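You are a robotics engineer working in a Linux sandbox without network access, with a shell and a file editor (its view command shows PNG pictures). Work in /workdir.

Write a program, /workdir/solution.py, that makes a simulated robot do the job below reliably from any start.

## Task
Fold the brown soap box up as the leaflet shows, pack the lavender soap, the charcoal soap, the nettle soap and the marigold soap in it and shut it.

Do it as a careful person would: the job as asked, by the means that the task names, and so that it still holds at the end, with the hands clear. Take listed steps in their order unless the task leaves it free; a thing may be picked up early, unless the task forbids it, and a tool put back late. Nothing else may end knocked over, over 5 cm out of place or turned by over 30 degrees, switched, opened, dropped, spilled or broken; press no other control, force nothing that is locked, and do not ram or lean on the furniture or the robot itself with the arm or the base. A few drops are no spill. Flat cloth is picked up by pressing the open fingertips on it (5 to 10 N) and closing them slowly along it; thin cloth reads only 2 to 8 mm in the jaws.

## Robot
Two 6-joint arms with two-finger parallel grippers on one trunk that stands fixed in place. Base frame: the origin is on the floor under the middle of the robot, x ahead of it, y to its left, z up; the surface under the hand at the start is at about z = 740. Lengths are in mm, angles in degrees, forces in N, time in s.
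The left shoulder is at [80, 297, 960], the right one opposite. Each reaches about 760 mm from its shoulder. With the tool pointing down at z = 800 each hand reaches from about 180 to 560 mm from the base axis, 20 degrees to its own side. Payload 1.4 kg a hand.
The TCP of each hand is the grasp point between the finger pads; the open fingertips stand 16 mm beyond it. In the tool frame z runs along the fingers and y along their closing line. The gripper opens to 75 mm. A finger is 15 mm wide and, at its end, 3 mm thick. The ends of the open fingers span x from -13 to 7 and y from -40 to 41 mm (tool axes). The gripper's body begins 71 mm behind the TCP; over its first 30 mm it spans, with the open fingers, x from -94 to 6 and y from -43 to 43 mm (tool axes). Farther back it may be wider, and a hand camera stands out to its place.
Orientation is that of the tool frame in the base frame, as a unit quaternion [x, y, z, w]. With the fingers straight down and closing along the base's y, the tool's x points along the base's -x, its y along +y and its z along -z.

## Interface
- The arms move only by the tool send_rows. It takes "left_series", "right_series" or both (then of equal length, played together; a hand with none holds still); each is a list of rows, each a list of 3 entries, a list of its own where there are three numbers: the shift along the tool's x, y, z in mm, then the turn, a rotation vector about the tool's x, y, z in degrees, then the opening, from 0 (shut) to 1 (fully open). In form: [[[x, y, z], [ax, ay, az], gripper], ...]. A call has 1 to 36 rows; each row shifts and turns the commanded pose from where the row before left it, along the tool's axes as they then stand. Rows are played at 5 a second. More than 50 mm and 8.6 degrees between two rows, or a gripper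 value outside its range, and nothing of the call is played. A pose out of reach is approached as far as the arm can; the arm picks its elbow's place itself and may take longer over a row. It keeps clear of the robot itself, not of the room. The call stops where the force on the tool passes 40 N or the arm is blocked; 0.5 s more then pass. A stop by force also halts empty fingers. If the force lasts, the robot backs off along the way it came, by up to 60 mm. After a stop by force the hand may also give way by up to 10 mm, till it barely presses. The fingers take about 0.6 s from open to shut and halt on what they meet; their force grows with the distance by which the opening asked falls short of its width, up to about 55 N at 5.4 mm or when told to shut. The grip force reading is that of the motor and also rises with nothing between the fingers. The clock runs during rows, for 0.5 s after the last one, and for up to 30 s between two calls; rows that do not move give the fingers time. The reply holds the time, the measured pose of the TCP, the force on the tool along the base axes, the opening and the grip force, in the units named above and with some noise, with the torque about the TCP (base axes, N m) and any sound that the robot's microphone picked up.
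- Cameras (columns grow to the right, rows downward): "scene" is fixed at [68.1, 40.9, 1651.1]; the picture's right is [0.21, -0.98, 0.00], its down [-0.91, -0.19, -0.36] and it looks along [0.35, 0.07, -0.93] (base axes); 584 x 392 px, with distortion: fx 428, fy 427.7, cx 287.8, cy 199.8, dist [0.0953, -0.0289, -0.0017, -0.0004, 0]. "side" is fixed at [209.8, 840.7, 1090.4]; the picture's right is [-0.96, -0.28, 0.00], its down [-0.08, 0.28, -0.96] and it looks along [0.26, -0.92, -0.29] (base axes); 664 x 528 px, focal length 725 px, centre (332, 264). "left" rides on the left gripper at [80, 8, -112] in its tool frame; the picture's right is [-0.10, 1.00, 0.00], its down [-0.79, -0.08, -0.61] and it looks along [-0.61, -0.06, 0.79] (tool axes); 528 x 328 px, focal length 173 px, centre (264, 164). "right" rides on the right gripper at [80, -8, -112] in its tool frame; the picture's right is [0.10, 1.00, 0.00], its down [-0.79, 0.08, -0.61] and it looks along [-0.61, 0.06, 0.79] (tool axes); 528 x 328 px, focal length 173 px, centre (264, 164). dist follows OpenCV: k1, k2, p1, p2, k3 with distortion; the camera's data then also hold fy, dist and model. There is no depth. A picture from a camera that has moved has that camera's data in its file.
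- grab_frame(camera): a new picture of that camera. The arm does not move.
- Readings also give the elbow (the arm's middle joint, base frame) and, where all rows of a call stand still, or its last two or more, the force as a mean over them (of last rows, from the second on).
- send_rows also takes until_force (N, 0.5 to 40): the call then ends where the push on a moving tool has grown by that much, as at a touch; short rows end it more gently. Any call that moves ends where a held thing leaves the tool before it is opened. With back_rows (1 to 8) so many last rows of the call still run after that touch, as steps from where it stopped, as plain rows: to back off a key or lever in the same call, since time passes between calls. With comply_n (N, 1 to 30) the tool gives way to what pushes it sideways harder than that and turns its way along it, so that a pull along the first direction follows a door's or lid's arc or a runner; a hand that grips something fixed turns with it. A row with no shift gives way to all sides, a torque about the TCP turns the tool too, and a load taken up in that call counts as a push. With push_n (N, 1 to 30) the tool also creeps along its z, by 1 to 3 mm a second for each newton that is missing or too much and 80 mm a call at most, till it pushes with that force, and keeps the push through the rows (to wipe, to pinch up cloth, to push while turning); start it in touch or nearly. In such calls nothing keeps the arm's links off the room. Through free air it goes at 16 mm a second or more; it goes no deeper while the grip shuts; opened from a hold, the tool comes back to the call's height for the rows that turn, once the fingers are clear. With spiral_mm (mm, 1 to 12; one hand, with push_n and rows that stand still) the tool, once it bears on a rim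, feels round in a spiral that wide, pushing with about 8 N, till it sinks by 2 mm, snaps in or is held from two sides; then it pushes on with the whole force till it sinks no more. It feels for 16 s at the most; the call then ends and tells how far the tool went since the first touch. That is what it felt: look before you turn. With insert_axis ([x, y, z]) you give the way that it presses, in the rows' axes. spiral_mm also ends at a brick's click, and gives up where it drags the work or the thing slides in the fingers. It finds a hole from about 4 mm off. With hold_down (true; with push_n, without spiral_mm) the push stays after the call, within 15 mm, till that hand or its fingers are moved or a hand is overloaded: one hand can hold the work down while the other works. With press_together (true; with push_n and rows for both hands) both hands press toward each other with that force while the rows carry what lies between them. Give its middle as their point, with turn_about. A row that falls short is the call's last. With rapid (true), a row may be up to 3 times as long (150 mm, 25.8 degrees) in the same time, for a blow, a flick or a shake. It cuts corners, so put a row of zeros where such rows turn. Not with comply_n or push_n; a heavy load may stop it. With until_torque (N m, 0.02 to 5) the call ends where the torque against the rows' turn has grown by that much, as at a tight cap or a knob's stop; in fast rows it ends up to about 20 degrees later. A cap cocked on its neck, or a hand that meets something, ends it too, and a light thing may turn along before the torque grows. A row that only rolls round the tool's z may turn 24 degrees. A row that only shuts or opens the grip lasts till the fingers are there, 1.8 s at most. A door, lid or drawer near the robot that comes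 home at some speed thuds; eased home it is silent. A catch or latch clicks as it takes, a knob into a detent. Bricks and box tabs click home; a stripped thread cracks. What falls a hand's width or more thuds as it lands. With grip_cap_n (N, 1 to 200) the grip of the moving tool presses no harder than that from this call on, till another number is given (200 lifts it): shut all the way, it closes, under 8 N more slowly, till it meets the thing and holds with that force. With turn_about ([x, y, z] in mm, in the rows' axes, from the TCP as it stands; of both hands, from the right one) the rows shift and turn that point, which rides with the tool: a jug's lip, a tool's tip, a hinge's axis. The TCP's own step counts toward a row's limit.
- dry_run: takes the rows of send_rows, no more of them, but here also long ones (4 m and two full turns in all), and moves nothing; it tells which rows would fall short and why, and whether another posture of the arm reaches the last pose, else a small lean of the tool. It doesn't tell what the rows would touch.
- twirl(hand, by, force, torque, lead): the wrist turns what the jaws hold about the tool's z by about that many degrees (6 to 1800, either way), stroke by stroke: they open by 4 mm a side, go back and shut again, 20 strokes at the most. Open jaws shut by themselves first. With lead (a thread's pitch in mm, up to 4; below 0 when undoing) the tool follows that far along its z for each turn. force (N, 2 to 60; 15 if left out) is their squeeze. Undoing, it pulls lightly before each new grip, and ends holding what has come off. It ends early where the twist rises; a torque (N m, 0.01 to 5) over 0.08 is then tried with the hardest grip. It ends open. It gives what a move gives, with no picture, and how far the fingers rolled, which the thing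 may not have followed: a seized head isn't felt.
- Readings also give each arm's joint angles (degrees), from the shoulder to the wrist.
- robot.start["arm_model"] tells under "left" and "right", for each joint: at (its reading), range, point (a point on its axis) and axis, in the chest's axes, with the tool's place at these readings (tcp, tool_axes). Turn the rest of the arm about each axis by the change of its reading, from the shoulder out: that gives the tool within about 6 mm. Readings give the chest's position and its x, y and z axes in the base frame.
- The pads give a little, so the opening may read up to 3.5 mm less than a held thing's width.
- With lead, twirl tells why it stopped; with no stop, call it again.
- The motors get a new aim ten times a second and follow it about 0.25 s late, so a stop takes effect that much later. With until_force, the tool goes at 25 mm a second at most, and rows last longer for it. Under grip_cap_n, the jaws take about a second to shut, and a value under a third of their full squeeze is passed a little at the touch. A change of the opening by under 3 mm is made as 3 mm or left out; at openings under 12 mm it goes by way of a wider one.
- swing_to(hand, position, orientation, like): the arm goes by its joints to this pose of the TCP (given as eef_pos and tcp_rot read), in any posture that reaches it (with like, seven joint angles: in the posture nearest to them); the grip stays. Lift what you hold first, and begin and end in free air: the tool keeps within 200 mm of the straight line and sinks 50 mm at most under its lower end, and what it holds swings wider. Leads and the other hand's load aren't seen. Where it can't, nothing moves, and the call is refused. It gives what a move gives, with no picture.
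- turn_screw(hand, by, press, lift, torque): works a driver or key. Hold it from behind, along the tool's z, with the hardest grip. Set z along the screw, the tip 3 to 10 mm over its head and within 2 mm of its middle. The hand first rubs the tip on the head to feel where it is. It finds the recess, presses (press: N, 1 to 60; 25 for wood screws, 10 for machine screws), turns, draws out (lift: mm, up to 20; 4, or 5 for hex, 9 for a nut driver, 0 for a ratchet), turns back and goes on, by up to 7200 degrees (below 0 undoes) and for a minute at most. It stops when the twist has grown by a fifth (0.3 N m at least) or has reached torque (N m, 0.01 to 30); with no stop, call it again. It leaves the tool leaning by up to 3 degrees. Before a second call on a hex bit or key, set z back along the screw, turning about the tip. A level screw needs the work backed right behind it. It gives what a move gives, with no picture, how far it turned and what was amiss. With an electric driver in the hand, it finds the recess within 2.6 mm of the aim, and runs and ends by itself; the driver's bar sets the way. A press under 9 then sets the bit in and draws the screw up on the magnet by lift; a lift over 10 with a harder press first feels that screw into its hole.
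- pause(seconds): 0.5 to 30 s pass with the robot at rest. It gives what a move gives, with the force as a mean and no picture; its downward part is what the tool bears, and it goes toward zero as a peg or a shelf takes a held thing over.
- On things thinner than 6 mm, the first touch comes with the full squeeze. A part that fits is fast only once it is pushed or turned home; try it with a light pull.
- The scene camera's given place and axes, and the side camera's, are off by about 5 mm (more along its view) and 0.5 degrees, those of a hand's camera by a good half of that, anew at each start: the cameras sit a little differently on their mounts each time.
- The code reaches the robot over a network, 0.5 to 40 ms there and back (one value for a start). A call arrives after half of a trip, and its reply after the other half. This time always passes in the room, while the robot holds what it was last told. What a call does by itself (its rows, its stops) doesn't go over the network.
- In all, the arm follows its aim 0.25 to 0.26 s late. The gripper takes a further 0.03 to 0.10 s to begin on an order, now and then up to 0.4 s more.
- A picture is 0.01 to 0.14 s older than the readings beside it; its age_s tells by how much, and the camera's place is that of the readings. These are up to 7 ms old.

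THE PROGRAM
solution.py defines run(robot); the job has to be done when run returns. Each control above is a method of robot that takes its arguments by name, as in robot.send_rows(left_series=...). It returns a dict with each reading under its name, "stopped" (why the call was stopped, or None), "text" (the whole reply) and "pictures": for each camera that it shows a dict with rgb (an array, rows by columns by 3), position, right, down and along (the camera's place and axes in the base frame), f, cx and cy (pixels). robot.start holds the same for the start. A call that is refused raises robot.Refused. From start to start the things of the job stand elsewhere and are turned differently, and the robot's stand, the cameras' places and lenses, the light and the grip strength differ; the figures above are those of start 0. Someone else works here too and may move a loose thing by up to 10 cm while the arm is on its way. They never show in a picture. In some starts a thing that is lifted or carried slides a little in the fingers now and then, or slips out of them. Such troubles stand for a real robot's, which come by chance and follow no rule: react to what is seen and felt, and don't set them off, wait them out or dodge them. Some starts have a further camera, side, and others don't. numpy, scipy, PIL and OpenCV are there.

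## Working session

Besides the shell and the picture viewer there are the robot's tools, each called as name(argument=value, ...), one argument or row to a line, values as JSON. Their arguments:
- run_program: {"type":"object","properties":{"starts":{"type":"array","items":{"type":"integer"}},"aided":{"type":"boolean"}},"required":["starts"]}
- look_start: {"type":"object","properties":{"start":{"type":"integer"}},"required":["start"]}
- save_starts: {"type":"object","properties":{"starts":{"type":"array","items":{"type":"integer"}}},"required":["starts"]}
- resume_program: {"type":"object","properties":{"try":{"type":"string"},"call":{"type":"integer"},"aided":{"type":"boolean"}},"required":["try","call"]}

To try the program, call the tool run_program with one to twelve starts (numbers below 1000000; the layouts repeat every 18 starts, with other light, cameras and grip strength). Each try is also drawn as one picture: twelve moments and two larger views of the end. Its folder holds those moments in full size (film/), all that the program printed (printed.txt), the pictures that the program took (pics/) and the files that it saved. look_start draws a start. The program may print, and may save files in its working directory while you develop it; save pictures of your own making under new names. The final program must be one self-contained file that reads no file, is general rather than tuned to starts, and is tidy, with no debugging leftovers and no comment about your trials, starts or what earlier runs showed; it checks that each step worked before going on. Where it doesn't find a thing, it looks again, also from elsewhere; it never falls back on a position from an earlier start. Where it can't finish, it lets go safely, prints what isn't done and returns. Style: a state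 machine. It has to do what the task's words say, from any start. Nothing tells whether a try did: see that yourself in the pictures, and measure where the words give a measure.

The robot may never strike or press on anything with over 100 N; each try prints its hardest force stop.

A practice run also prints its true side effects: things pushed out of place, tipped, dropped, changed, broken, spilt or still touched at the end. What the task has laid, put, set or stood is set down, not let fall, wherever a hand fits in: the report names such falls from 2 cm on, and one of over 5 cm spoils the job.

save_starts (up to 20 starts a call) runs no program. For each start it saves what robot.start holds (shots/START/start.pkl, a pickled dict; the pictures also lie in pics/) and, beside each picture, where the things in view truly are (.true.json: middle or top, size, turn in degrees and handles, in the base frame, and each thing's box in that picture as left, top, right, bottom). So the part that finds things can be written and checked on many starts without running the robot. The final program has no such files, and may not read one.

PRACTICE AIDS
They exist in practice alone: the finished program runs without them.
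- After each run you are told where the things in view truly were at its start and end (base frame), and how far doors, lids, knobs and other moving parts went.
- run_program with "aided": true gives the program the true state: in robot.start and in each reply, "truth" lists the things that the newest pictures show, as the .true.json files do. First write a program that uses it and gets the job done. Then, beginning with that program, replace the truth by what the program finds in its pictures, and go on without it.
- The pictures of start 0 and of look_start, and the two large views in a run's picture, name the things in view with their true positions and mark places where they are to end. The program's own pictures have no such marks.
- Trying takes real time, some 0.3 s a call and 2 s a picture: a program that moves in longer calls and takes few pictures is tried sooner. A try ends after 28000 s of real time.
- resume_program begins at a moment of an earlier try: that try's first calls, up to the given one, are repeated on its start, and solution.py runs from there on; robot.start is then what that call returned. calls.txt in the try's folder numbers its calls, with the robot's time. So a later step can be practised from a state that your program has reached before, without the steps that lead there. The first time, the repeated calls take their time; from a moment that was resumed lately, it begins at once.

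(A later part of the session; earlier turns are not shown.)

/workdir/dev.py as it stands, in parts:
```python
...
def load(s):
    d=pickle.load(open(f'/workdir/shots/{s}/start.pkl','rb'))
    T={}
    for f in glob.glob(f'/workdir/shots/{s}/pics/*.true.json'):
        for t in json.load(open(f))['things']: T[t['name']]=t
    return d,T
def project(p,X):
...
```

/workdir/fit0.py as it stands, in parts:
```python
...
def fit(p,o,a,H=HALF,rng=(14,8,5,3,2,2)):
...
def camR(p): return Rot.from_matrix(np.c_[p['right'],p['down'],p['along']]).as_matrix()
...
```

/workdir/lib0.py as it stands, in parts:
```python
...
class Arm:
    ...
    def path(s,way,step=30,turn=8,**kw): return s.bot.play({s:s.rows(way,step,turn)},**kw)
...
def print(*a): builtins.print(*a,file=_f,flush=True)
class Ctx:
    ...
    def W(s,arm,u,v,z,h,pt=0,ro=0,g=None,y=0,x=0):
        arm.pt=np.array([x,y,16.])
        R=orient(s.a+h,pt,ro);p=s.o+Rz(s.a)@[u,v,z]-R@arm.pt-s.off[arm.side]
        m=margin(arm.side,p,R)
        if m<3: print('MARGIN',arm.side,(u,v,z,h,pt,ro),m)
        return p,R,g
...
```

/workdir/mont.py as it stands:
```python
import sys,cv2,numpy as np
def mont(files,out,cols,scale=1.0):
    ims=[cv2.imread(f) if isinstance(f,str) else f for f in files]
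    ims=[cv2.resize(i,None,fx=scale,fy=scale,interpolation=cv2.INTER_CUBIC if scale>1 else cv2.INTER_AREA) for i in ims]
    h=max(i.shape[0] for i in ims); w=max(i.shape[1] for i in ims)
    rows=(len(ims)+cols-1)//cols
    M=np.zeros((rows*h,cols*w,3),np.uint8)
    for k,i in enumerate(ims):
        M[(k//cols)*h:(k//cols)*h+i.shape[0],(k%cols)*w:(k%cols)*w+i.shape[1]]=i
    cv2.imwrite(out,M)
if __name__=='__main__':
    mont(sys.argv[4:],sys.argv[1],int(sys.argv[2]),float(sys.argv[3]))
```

```bash
cd /workdir && python3 - <<'E'
import re
s=open('fit0.py').read()
s=re.sub(r'HALF=\[.*\]\n','HALF=[(-157.5,0),(-157.5,32),(-160.5,33),(-160.5,67),(-157.5,68),(-157.5,85.9),(-117.1,89),(-113,89.5),(-113,91),(-71,91),(-71,94),(-121.4,94),(-121.4,118.7),(-101.5,128.7),(-71,128.7),(-71,130.7),(71,130.7),(71,128.7),(97.5,128.7),(117.3,118.7),(117.3,94),(71,94),(71,90),(113,90),(113,86.3),(119.2,86.3),(126.2,100.3),(139.3,110.4),(154.4,118),(233.5,118),(245.3,87.1),(251,86.3),(251,82.6),(282.8,70.4),(282.8,0)]\n',s,1)
open('fit0.py','w').write(s)
E
python3 t2.py 2>&1 | grep -v Warn | sed 's/fkerr.\{9\}//'
```

```text
left [ 46.  42.  78.  70. 102.   9.]  276 0.06 rot [-5.5 -3.   3. ] dtcp [-14.7  -8.6  -4.6]
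left [ 37.  47.  62.  61. 105.   5.]  236 0.04 rot [-5.2 -3.2  2. ] dtcp [-13.1  -7.    0.5]
left [ 38.  49.  57.  68.  81. -48.]  194 0.03 rot [-5.1 -2.2  2.4] dtcp [-6.4 -1.2  2. ]
left [ 20.  30. 105.  32.  73. -41.]  354 0.06 rot [-4.2 -3.6  2. ] dtcp [-5.   1.9  6.7]
left [ 38.  26. 107.  47.  87. -44.]  332 0.05 rot [-5.2 -2.6  2.6] dtcp [-8.1 -3.8  1.3]
left [ 40.  33.  97.  49.  94. -45.]  323 0.05 rot [-5.5 -2.7  2.7] dtcp [-8.3 -3.   0.5]
left [ 31.  28. 106.  38. 112.  30.]  219 0.04 rot [-4.9 -4.   2.1] dtcp [-11.3  -9.9   1.5]
left [ 44.  25.  97.  45. 116. -42.]  328 0.05 rot [-6.5 -2.7  1.8] dtcp [-11.4  -1.7   1.4]
left [ 34.  49.  72.  63.  57. -47.]  160 0.04 rot [-3.6 -2.1  2.2] dtcp [-6.5 -1.1  1.9]
left [ 26.  44.  82.  65.  69. -75.]  261 0.07 rot [-4.  -3.4  2.9] dtcp [-2.2 -0.6 -0.7]
left [ 33.  36.  85.  56.  94. -29.]  316 0.05 rot [-5.1 -3.3  2.5] dtcp [-8.8 -2.4  1.2]
left [40. 36. 85. 65. 91. -6.]  297 0.04 rot [-4.9 -3.   2.9] dtcp [-11.3  -6.1  -1. ]
left [ 45.  47.  72.  67. 113.  20.]  257 0.04 rot [-5.4 -3.2  2.9] dtcp [-15.1  -8.3  -5.6]
left [ 23.  22. 115.  22.  74. -65.]  360 0.06 rot [-4.8 -3.2  1.4] dtcp [-4.2  1.5 10.1]
  x [ -0.2  -2.1   2.7  -5.7  -2.1   2.4   9.7  -0.4  -1.3  -0.2  -0.3  -0.
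 -10.4   0.5   0.1]
  rms [1.3 1.3 2.  0.6 0.4 0.4]
right [41. 57. 60. 72. 95. -8.]  203 0.05 rot [0.4 1.2 2.8] dtcp [ 4.5 -0.1  1.3]
right [41. 59. 50. 68. 99. 41.]  195 0.05 rot [-0.6  1.   3. ] dtcp [ 3.4 -4.6  1.6]
right [ 57.  40.  88.  42. 109. -37.]  307 0.06 rot [-1.7  1.3  2.8] dtcp [ 2.9 -0.4  0.8]
right [ 48.  20. 104.  31. 114.   3.]  265 0.04 rot [-2.   0.8  3. ] dtcp [ 1.5 -1.9  1.3]
right [42. 38. 98. 13. 82. 38.]  208 0.04 rot [-1.3 -1.   2.9] dtcp [ 2.4 -3.3 -0.3]
right [ 46.  41.  82.  38. 112.  17.]  203 0.04 rot [-1.7  1.   2.9] dtcp [ 3.2 -3.5  1.6]
right [30. 38. 79. 50. 80. 50.]  232 0.04 rot [-0.6 -0.4  3.1] dtcp [ 0.8 -3.8  0.5]
right [ 36.  39.  83.  50.  76. -48.]  332 0.08 rot [-0.1  0.2  2.9] dtcp [ 2.5 -0.8  1.8]
right [ 43.  58.  46.  69.  70. -19.]  165 0.04 rot [ 0.2 -0.1  3. ] dtcp [ 5.1 -1.9  1.5]
right [ 42.  44.  66.  66.  74. -41.]  217 0.06 rot [0.1 0.4 3.3] dtcp [3.1 0.4 1.9]
right [38. 42. 87. 18. 92. 44.]  197 0.04 rot [-1.8 -0.5  2.8] dtcp [ 2.9 -5.1 -0.4]
right [ 47.  34.  97.  37.  98. -41.]  302 0.06 rot [-1.1  1.   2.9] dtcp [ 2.3 -0.3  1.1]
right [ 35.  20. 111.  35.  76.  -3.]  317 0.07 rot [-0.2 -0.2  3.2] dtcp [ 2.2 -1.5  1.8]
right [35. 45. 70. 40. 77. 35.]  207 0.03 rot [-0.9 -0.8  2.7] dtcp [ 3.3 -4.8  0.1]
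  x [-0.3  0.4 -0.7  1.1 -0.1 -3.3 -2.1  0.1 -0.9 -0.3 -0.1 -0.   0.3  0.3
  0.1]
  rms [1.  0.7 0.4 0.5 0.4 0.5]
left [ 36.  37.  79.  50. 108.  20.]  276 0.04 rot [-3.3 -2.5  1.2] dtcp [-9.2 -5.2  9.8]
left [ 22.  54.  62.  49.  73. -38.]  347 0.05 rot [-2.4 -2.4  0.9] dtcp [-4.9  1.9 11.2]
left [ 36.  50.  65.  64.  87. -45.]  325 0.06 rot [-3.  -2.   1.5] dtcp [-4.6 -2.4  7.7]
left [ 37.  63.  43.  72.  94. -47.]  320 0.06 rot [-3.2 -2.   1.5] dtcp [-5.6 -1.8  7.1]
left [ 31.  53.  63.  56. 112.  30.]  206 0.03 rot [-3.  -2.7  1.1] dtcp [-8.5 -7.4  8.1]
left [ 41.  53.  52.  61. 116. -46.]  344 0.04 rot [-3.6 -1.9  1.1] dtcp [-9.7 -2.4  7.6]
left [29. 32. 88. 31. 78. 21.]  254 0.04 rot [-2.5 -2.2  0.6] dtcp [-9.4 -0.8 14.4]
left [ 24.  44.  78.  36.  75. -63.]  357 0.05 rot [-2.6 -2.2  0.7] dtcp [-5.9  2.1 13. ]
left [ 23.  43.  68.  53.  60. -23.]  284 0.05 rot [-2.2 -2.2  0.7] dtcp [-5.2  3.3 11.3]
left [27. 54. 59. 44. 73. -3.]  249 0.05 rot [-2.4 -2.2  1. ] dtcp [-6.3  2.5 12.3]
left [ 30.  52.  60.  56.  78. -54.]  346 0.05 rot [-2.7 -2.1  1.2] dtcp [-4.   1.3 10.4]
left [ 38.  49.  58.  58.  86. -43.]  255 0.05 rot [-3.  -1.6  0.9] dtcp [-6.2 -1.5 10.6]
left [ 38.  33.  91.  41. 103.  -0.]  325 0.05 rot [-3.3 -2.1  1. ] dtcp [-9.3 -5.3 10.1]
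left [ 38.  39.  81.  48. 107. -15.]  321 0.05 rot [-3.4 -2.2  0.9] dtcp [-9.4 -5.9  8.9]
  x [-0.3 -1.7  2.7 -4.1 -1.2  0.9  3.2 -1.8 -8.6 -0.1 -0.2  0.  -6.1  0.4
  0.3]
  rms [1.1 1.1 1.3 0.4 0.3 0.4]
right [ 42.  44.  77.  42. 112. -47.]  334 0.05 rot [0.6 0.6 1.1] dtcp [-4.9  0.8  1.7]
right [ 35.  50.  62.  60. 123.  17.]  205 0.03 rot [0.8 0.3 1.3] dtcp [-3.5  3.9  2.4]
right [ 25.  56.  58.  57.  88. -45.]  317 0.05 rot [ 1.3 -0.2  1.2] dtcp [-3.4  1.8  4.9]
right [ 28.  43.  72.  49.  67. -62.]  232 0.03 rot [ 1.1 -0.3  1.2] dtcp [-2.1 -3.1  6.5]
right [13. 48. 73. 46. 67.  9.]  248 0.05 rot [ 1.1 -1.4  0.9] dtcp [-1.4 -0.9  7.4]
right [ 32.  42.  71.  72. 124.  48.]  162 0.04 rot [1.  0.1 0.5] dtcp [-0.8  3.3  2.6]
right [37. 30. 94. 27. 86. -4.]  262 0.03 rot [ 0.7 -0.5  1.4] dtcp [-3.3 -1.9  5.8]
right [ 28.  58.  50.  71.  71. -41.]  200 0.04 rot [ 1.5 -0.5  1. ] dtcp [-1.9  0.8  5.8]
right [ 27.  53.  49.  66.  96. -12.]  273 0.04 rot [ 1.2 -0.2  1.3] dtcp [-3.5  2.6  4.6]
right [ 36.  49.  57.  60. 111.  34.]  251 0.02 rot [0.6 0.  1.2] dtcp [-2.2  0.9  4. ]
right [ 30.  59.  41.  78.  89. -34.]  318 0.04 rot [ 1.4 -0.2  1.1] dtcp [-3.   2.5  4.6]
right [ 23.  44.  86.  40.  55. -30.]  201 0.05 rot [ 1.5 -1.1  1. ] dtcp [-1.6 -1.4  6.8]
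right [31. 51. 52. 55. 81.  5.]  234 0.03 rot [ 0.8 -0.7  1.2] dtcp [-2.5 -2.1  6.5]
right [ 42.  52.  60.  56. 106.  28.]  251 0.04 rot [0.7 0.1 1.3] dtcp [-1.7  0.8  3.9]
  x [-0.2 -0.8  1.4 -1.1 -0.9 -1.3 -0.3  2.2 -4.3 -0.2 -0.3 -0.  -0.2 -0.1
 -0.1]
  rms [1.  0.9 0.6 0.3 0.4 0.4]<stdin>:3: DeprecationWarning: 'count' is passed as positional argument
```

```bash
cd /workdir && cat > t5.py <<'E'
from fit0 import *
import os
from scipy.optimize import least_squares
def rotv(v): return Rot.from_rotvec(np.radians(v)).as_matrix()
def fk(side,q):
    s=1 if side=='left' else -1
    R=rotv([0,0,-s*q[0]]);p=np.array([60,300*s,960.])+R@[20,0,0]
    R=R@rotv([0,q[1],0]);p=p+R@[0,0,264]
    R=R@rotv([0,q[2],0]);p=p+R@[-60,0,245]
    R=R@rotv([0,q[3],0]);p=p+R@[0,0,74]
    R=R@rotv([-s*(q[4]-90),0,0])@rotv([0,0,-s*q[5]])
    return p+R@[44,0,166.3],R
if not os.path.exists('/tmp/D.pkl'):
  DD={}
  for run,o,a in(('003_start0',[325,96.],8.4),('013_start9',[374,34.],3.9),('013_start17',[475,-24.],4)):
    log=pickle.load(open(f'runs/{run}/log.pkl','rb'))
    for side in('left','right'):
        D=DD[run,side]=[]
        for e in log:
            if e['cam']!=side or e['tag']=='leaf': continue
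            q=np.array(e['r'][side+'_joint angles'])[[0,1,3,4,5,6]]
            tcp=np.array(e['r'][side+'_eef_pos']);Rt=Rot.from_quat(e['r'][side+'_tcp_rot']).as_matrix()
            p0=e['pic'];pp,tgt,r0,XX=fit(p0,np.array(o),np.radians(a),rng=(20,20,14,8,5,3,2,2))
            if len(r0)>150: D.append((q,tcp,Rt,p0['position'],camR(p0),pp['position'],camR(pp)))
  pickle.dump(DD,open('/tmp/D.pkl','wb'))
DD=pickle.load(open('/tmp/D.pkl','rb'))
for (run,side),D in DD.items():
  print(run,side,'fkerr',np.round(np.mean([np.linalg.norm(fk(side,d[0])[0]-d[1]) for d in D]),2),'cam',np.round(np.mean([d[2].T@(d[3]-d[1]) for d in D],0),1))
  for sag in(1e-3,1):
    def res(x):
        out=[]
        for q,p0,R0,cp,cR,tp,tR in D:
            pa,Ra=fk(side,q);a3=np.radians(q[1]+q[2]);a4=a3+np.radians(q[3])
            dq=x[:6]+np.array([0,x[16]*(np.hypot(pa[0]-60,abs(pa[1])-300)-400)/400,x[17]*(np.sin(a3)-.85),x[18]*np.sin(a4),x[19]*np.sin(np.radians(q[4]-90)),0])
            p,R=fk(side,q+dq);Rd=rotv([0,0,x[15]])@R@Ra.T
            p=p-pa+p0;c=np.array([400,0,740]);p=rotv([0,0,x[15]])@(p-c)+c+x[12:15]
            out+=list(p+Rd@(cp-p0+R0@x[6:9])-tp)+list(3*Rot.from_matrix(Rd@rotv(R0@x[9:12])@cR@tR.T).as_rotvec(degrees=True))
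        return np.r_[out,x[:6]/6,x[6:9]/5,x[9:12]/.6,x[12:15]/30,x[15]/1,x[16:]/sag/3]
    r=least_squares(res,np.zeros(20),loss='soft_l1');print('  x',np.round(r.x,1).tolist());print('  rms',np.round(np.sqrt((r.fun[:-20].reshape(-1,6)**2).mean(0)),1))
E
python3 t5.py
```

```text
003_start0 left fkerr 0.38 cam [  80.6    7.8 -110.4]
  x [0.3, -0.8, 1.1, -0.2, 0.5, 1.7, -2.1, 0.3, 2.2, -0.2, 0.3, -0.0, 5.5, 1.6, 0.8, -0.1, -0.0, -0.0, 0.0, 0.0]
  rms [0.5 0.5 0.6 0.4 0.3 0.6]
  x [0.5, -0.5, 0.5, -0.1, 0.5, 1.8, -1.6, 0.4, 2.9, -0.2, 0.3, -0.0, 4.7, 2.9, 1.2, -0.1, 0.0, -0.5, 0.5, 0.4]
  rms [0.5 0.4 0.6 0.4 0.3 0.6]
003_start0 right fkerr 0.46 cam [  79.3   -7.9 -110.1]
  x [-0.1, -0.5, 0.9, -0.0, -0.4, 0.8, 1.4, 1.9, -1.1, 0.0, -0.1, -0.1, 2.3, -1.9, -2.0, 0.0, -0.0, 0.0, 0.0, -0.0]
  rms [0.7 0.3 0.5 0.3 0.3 0.5]
  x [-0.0, -0.4, 0.8, -0.1, -0.5, 0.9, 1.6, 1.7, -0.7, 0.1, -0.1, -0.0, 2.9, -2.5, -0.9, 0.0, -0.2, -0.0, 0.6, -0.1]
  rms [0.7 0.3 0.4 0.3 0.3 0.5]
013_start9 left fkerr 0.39 cam [  80.5    7.4 -110.6]
  x [-0.2, 0.1, 0.3, -5.6, -2.3, 2.5, 7.2, 0.1, -1.9, -0.3, -0.2, -0.0, -19.0, 7.8, 4.3, 0.0, 0.0, 0.0, 0.0, -0.0]
  rms [0.6 0.8 1.  0.6 0.4 0.4]
  x [-0.1, -0.1, 1.2, -6.1, -2.2, 2.5, 7.6, 0.0, -1.8, -0.3, -0.3, -0.0, -17.1, 6.7, 5.7, 0.0, -0.6, 2.3, 1.0, -0.2]
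  rms [0.5 0.6 0.7 0.5 0.3 0.5]
013_start9 right fkerr 0.35 cam [  79.7   -7.6 -110.1]
  x [-0.4, -0.0, 0.5, 0.5, -0.1, -3.5, -1.9, -0.0, -1.1, -0.4, -0.2, -0.0, 2.6, 2.8, 1.7, -0.0, 0.0, -0.0, 0.0, -0.0]
  rms [0.5 0.5 0.5 0.5 0.4 0.5]
  x [-0.4, -0.1, 0.4, 0.4, -0.1, -3.5, -1.8, 0.1, -0.5, -0.4, -0.2, -0.0, 2.4, 2.8, 1.6, -0.0, 0.1, 0.2, 0.6, -0.5]
  rms [0.5 0.5 0.4 0.3 0.3 0.5]
013_start17 left fkerr 0.37 cam [  80.6    7.6 -110.7]
  x [-0.4, 0.4, 0.0, -3.7, -1.2, 1.0, 3.0, -0.2, -6.9, -0.0, -0.1, -0.0, -15.3, 3.2, 6.2, 0.1, 0.0, 0.0, 0.0, -0.0]
  rms [0.4 0.7 0.5 0.4 0.3 0.4]
  x [-0.3, 0.3, 0.1, -3.8, -1.1, 1.0, 3.0, -0.1, -6.6, -0.1, -0.1, -0.0, -15.0, 3.2, 6.6, 0.1, -0.1, 1.0, 0.4, -0.3]
  rms [0.4 0.7 0.4 0.2 0.3 0.5]
013_start17 right fkerr 0.42 cam [  79.7   -7.8 -110.3]
  x [-0.3, -0.6, 0.3, -0.3, -0.9, -1.3, -1.1, 2.3, -4.6, -0.2, -0.3, -0.1, -2.3, -0.6, -3.5, -0.0, 0.0, 0.0, 0.0, -0.0]
  rms [0.7 0.9 0.5 0.3 0.4 0.4]
  x [-0.4, -0.8, 0.5, -0.5, -0.8, -1.4, -1.1, 2.3, -4.3, -0.3, -0.4, -0.1, -2.3, 0.1, -3.3, -0.0, 0.2, 0.6, 0.9, -0.2]
  rms [0.8 0.7 0.5 0.2 0.2 0.4]
```

```bash
cd /workdir
python3 - <<'E'
from dev import *
from scipy.spatial.transform import Rotation as Rot
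from mont import mont
ims=[]
for s in range(18):
    d,T=load(s)
    for c in('left','right'):
        p=d['pictures'][c];R=Rot.from_quat(d[c+'_tcp_rot']).as_matrix()
        if s<6 or s in(9,17): print(s,c,p['rgb'].shape,round(p['f'],1),p['cx'],p['cy'],'dist' in p,np.round(R.T@(np.array(p['position'])-d[c+'_eef_pos']),1),np.round(R.T@p['along'],3),d[c+'_width'])
d,T=load(0);p=d['pictures']['left'];R=Rot.from_quat(d['left_tcp_rot']).as_matrix()
im=cv2.resize(np.uint8(255*(p['rgb'][120:290,120:420,::-1]/255.)**.55),None,fx=5,fy=5,interpolation=cv2.INTER_CUBIC)
for y in(-37.5,37.5):
    for x,z in[(6,16),(-6,16),(-16,2),(-31,-12),(-52,-30),(6,-6),(6,-42)]:
        q=(project(p,d['left_eef_pos']+R@[x,y,z])-[120,120]+.5)*5
        cv2.circle(im,(int(q[0]),int(q[1])),4,(0,0,255),-1)
cv2.imwrite('v/a.png',im)
E
```

```text
0 left (328, 528, 3) 173.0 264.0 164.0 False [  80.6    8.2 -110.6] [-0.609 -0.059  0.791] 74.9
0 right (328, 528, 3) 173.0 264.0 164.0 False [  79.2   -7.4 -110.1] [-0.609  0.06   0.791] 74.9
1 left (328, 528, 3) 173.0 264.0 164.0 False [  80.1    7.8 -110.4] [-0.61  -0.058  0.79 ] 75.0
1 right (328, 528, 3) 173.0 264.0 164.0 False [  79.3   -8.6 -110.3] [-0.609  0.059  0.791] 75.0
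2 left (328, 528, 3) 173.0 264.0 164.0 False [  79.3    8.  -110.3] [-0.608 -0.059  0.792] 75.0
2 right (328, 528, 3) 173.0 264.0 164.0 False [  79.7   -8.7 -110. ] [-0.609  0.06   0.791] 75.0
3 left (328, 528, 3) 173.0 264.0 164.0 False [  79.8    8.2 -110.3] [-0.607 -0.061  0.793] 75.0
3 right (328, 528, 3) 173.0 264.0 164.0 False [  79.    -7.8 -109.8] [-0.608  0.058  0.792] 75.0
4 left (328, 528, 3) 173.0 264.0 164.0 False [  80.4    8.5 -110.3] [-0.608 -0.063  0.791] 74.9
4 right (328, 528, 3) 173.0 264.0 164.0 False [  79.3   -7.6 -110.1] [-0.609  0.059  0.791] 74.9
5 left (328, 528, 3) 173.0 264.0 164.0 False [  79.6    8.1 -110.4] [-0.607 -0.059  0.793] 74.9
5 right (328, 528, 3) 173.0 264.0 164.0 False [  79.6   -8.5 -110.5] [-0.607  0.06   0.793] 74.9
9 left (328, 528, 3) 173.0 264.0 164.0 False [  80.4    7.8 -110.6] [-0.61  -0.058  0.79 ] 75.0
9 right (328, 528, 3) 173.0 264.0 164.0 False [  79.8   -6.8 -110.1] [-0.609  0.061  0.79 ] 75.0
17 left (328, 528, 3) 173.0 264.0 164.0 False [  80.3    8.  -110.6] [-0.608 -0.06   0.791] 75.0
17 right (328, 528, 3) 173.0 264.0 164.0 False [  79.8   -7.3 -110.3] [-0.609  0.057  0.791] 75.0
```

View /workdir/v/a.png

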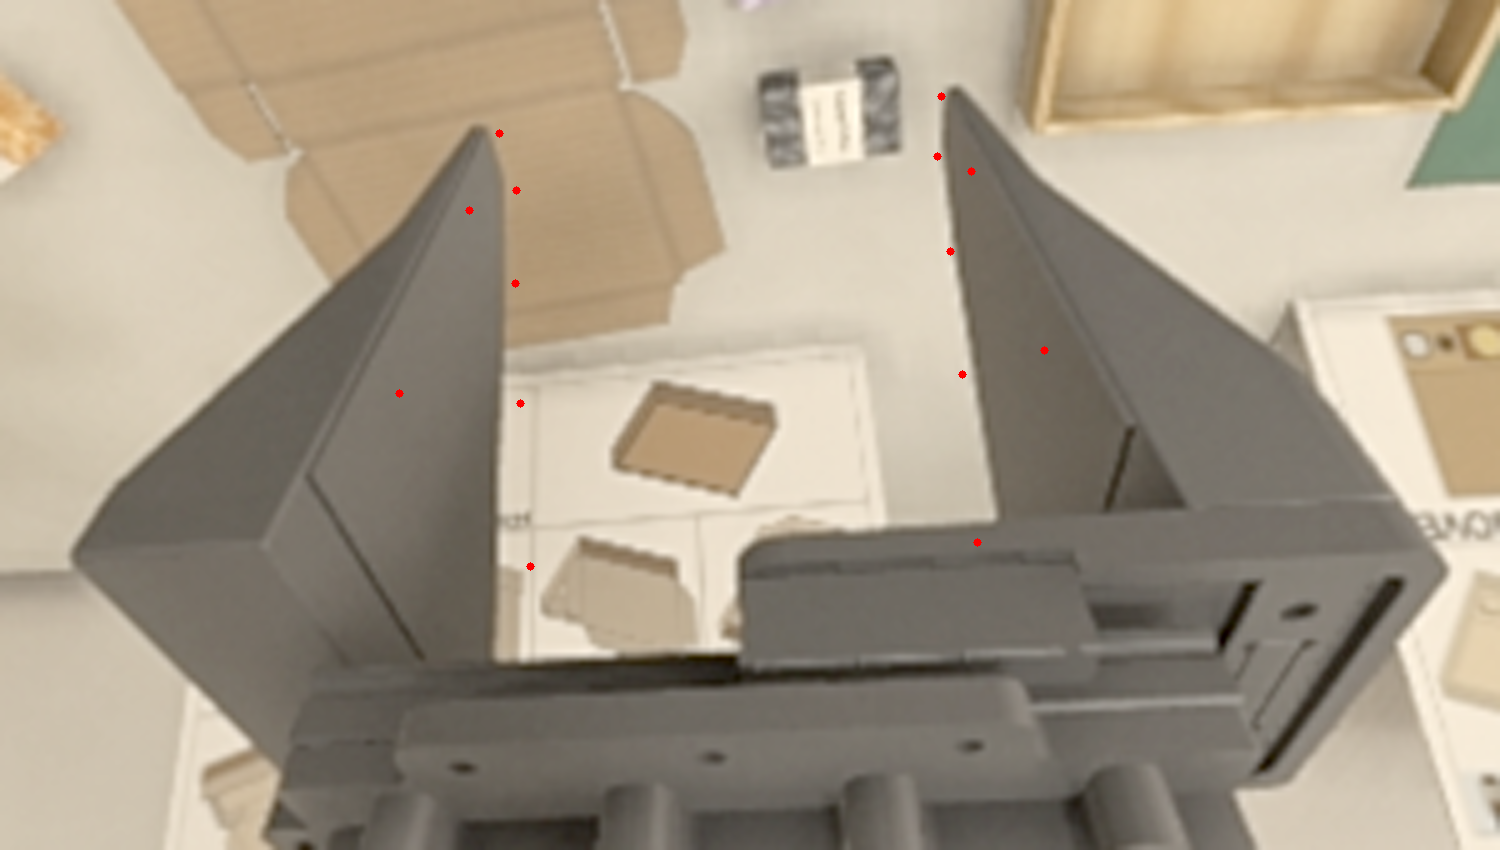

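```bash
cd /workdir && cat > t6.py <<'E'
from dev import *
from scipy.spatial.transform import Rotation as Rot
from scipy.ndimage import map_coordinates
from scipy.optimize import least_squares
I=[]
for s in range(18):
    d,T=load(s)
    for c in('left','right'):
        p=d['pictures'][c];R=Rot.from_quat(d[c+'_tcp_rot']).as_matrix();sg=1 if c=='left' else -1
        q=dict(position=np.array([80,8*sg,-110.3]),f=p['f'],cx=p['cx'],cy=p['cy'],**{k:R.T@p[k] for k in('right','down','along')})
        I.append([s,c,q,np.log(cv2.GaussianBlur(p['rgb'].astype(np.float32).mean(2),(0,0),.6)+15)**1,np.zeros(3),p['rgb']])
def back(q,uv,ax,val):
    d=q['along']+q['right']*(uv[0]-q['cx'])/q['f']+q['down']*(uv[1]-q['cy'])/q['f'];return q['position']+d*(val-q['position'][ax])/d[ax]
q=dict(I[0][2]);q['position']=q['position']+[0,-2,0]
U=lambda x,y:(x/5+119.5,y/5+119.5)
print([np.round(back(q,U(*u),1,-37.5),1) for u in[(490,132),(503,190),(503,300),(500,420),(497,640)]],[np.round(back(q,U(*u),1,37.5),1) for u in[(947,95),(943,150),(960,270),(995,510)]])
print([np.round(back(q,U(*u),0,7),1) for u in[(472,130),(398,228),(112,490),(72,555),(262,545),(310,475)]],[np.round(back(q,U(*u),0,7),1) for u in[(965,90),(1040,178),(1298,362),(1445,570)]])
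M=np.array([[-8,37.5,12],[-22,37.5,-4],[-45,37.5,-26],[7,40.5,12],[7,43,-6],[7,44,-9],[7,60,-40]],float);SEG=[(0,1,1),(1,2,1),(3,4,-1),(5,6,-1)]
def pts(M):
    X=[];D=[];S=[]
    for sg in(1,-1):
        for a,b,s in SEG:
            for t in np.linspace(.1,.9,9): X.append((M[a]*(1-t)+M[b]*t)*[1,sg,1]);D.append((M[b]-M[a])*[1,sg,1]);S.append(s*sg)
    return np.array(X),np.array(D)/50,np.array(S)
def meas(e,M,r):
    X,D,S=pts(M);q=project(e[2],X-e[4]);t=project(e[2],X+D-e[4])-q;n=np.c_[-t[:,1],t[:,0]]*S[:,None];n/=np.linalg.norm(n,axis=1)[:,None]
    s=np.arange(-r-1,r+1.1,.5);Q=q[:,None]+n[:,None]*s[None,:,None];G=map_coordinates(np.exp(e[3]),[Q[...,1],Q[...,0]],order=1)
    Dd=(G[:,4:]-G[:,:-4]);Dd=Dd/(G[:,:-4]+20)*(1);i=Dd.argmax(1);Dd=(G[:,4:]-G[:,:-4]);idx=np.clip(i[:,None]+np.arange(-2,5),0,Dd.shape[1]-1);W=np.take_along_axis(Dd,idx,1).clip(1e-6)**2
    return q+n*((W*s[2:-2][idx]).sum(1)/W.sum(1))[:,None],n
for it,r in enumerate((14,10,6,4,3,3)):
    O=[meas(e,M,r) for e in I]
    def mk(x):
        M2=M.copy();M2[:3,0]+=x[:3];M2[3:,1]+=x[3:7];return M2
    def res(x):
        X=pts(mk(x))[0];t=x[7:].reshape(-1,3)
        return np.concatenate([((project(e[2],X-tt)-o[0])*o[1]).sum(1) for e,o,tt in zip(I,O,t)]+[t.mean(0)*30,x[:7]*.05])
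    rr=least_squares(res,np.r_[np.zeros(7),np.array([e[4] for e in I]).ravel()],loss='cauchy',f_scale=max(.4,r/6),max_nfev=8)
    M=mk(rr.x)
    for e,t in zip(I,rr.x[7:].reshape(-1,3)): e[4]=t
    print(np.median(abs(rr.fun)))
print(np.round(M,1).tolist())
F=rr.fun[:-10].reshape(36,-1)
for e,f in zip(I,F): print(e[0],e[1],np.round(e[4],1),'%.2f'%np.median(abs(f)),end=' | ' if e[1]=='left' else '\n')
E
python3 t6.py
```

```text
[array([ 11.7, -37.5,   6.3]), array([  1.9, -37.5,   4.3]), array([ -9.3, -37.5,  -9.9]), array([-19.8, -37.5, -25.2]), array([-37.8, -37.5, -49.7])] [array([ 2.4, 37.5, 21.8]), array([-9.1, 37.5, 21.9]), array([-22. ,  37.5,   3.5]), array([-44.2,  37.5, -29.3])]
[array([  7. , -43.9,  15.6]), array([  7. , -48.8, -10.8]), array([  7. , -67.2, -54.3]), array([  7. , -66.9, -61.9]), array([  7., -47., -62.]), array([  7. , -45.3, -53.9])] [array([ 7. , 38.8, 15. ]), array([  7. ,  43.4, -10.9]), array([  7. ,  59.8, -47.2]), array([  7. ,  59.8, -70.7])]
0.20125990184716996
0.12293422414825507
0.12595799135959304
0.12325660144437134
0.12129367221216168
0.12054062216077399
[[-8.8, 37.5, 12.0], [-21.3, 37.5, -4.0], [-34.6, 37.5, -26.0], [7.0, 40.3, 12.0], [7.0, 43.5, -6.0], [7.0, 43.5, -9.0], [7.0, 56.4, -40.0]]
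0 left [-3.   0.5  3.2] 0.07 | 0 right [ 0.9  1.3 -0.8] 0.10
1 left [ 2.5  4.3 -5.2] 0.22 | 1 right [-1.   1.3  7.3] 0.13
2 left [ 3.7  0.5 -3.8] 0.11 | 2 right [-0.3  1.4 -4. ] 0.10
3 left [ 0.5  1.3 -1.4] 0.10 | 3 right [ 1.5 -0.   0.5] 0.16
4 left [ 1.1 -1.4  0.1] 0.17 | 4 right [-0.2  1.1 -0.1] 0.09
5 left [ 0.9 -0.5 -1. ] 0.12 | 5 right [-1.7 -0.1  0.6] 0.13
6 left [ 0.1  1.9 -2.5] 0.16 | 6 right [-1.5 -1.5 -3.7] 0.10
7 left [-0.4  2.6  2.1] 0.13 | 7 right [-2.4  1.2  4.7] 0.17
8 left [ 1.1 -3.3 -3.3] 0.09 | 8 right [-3.4  0.4  3.8] 0.18
9 left [5.6 0.  0.3] 0.16 | 9 right [-2.3  0.8  0.2] 0.12
10 left [ 0.6 -3.7  2.5] 0.11 | 10 right [-1.9  0.1  1.9] 0.09
11 left [-2.8  2.1 -1.1] 0.14 | 11 right [ 1.8 -0.2  2.1] 0.07
12 left [-1.2  3.8  1.3] 0.13 | 12 right [ 3.3  3.3 -1.5] 0.10
13 left [ 0.9  1.8 -3.2] 0.12 | 13 right [ 2.1 -1.2  0.9] 0.15
14 left [0.1 4.2 2.6] 0.16 | 14 right [ 1.1  1.4 -3.4] 0.11
15 left [-2.6 -0.   6. ] 0.15 | 15 right [ 1.8  2.8 -1.2] 0.10
16 left [-2.3  2.   2.7] 0.13 | 16 right [-2.5  2.9  4.4] 0.16
17 left [ 1.4 -0.2 -7.3] 0.09 | 17 right [-2.   2.8 -3.9] 0.10
```

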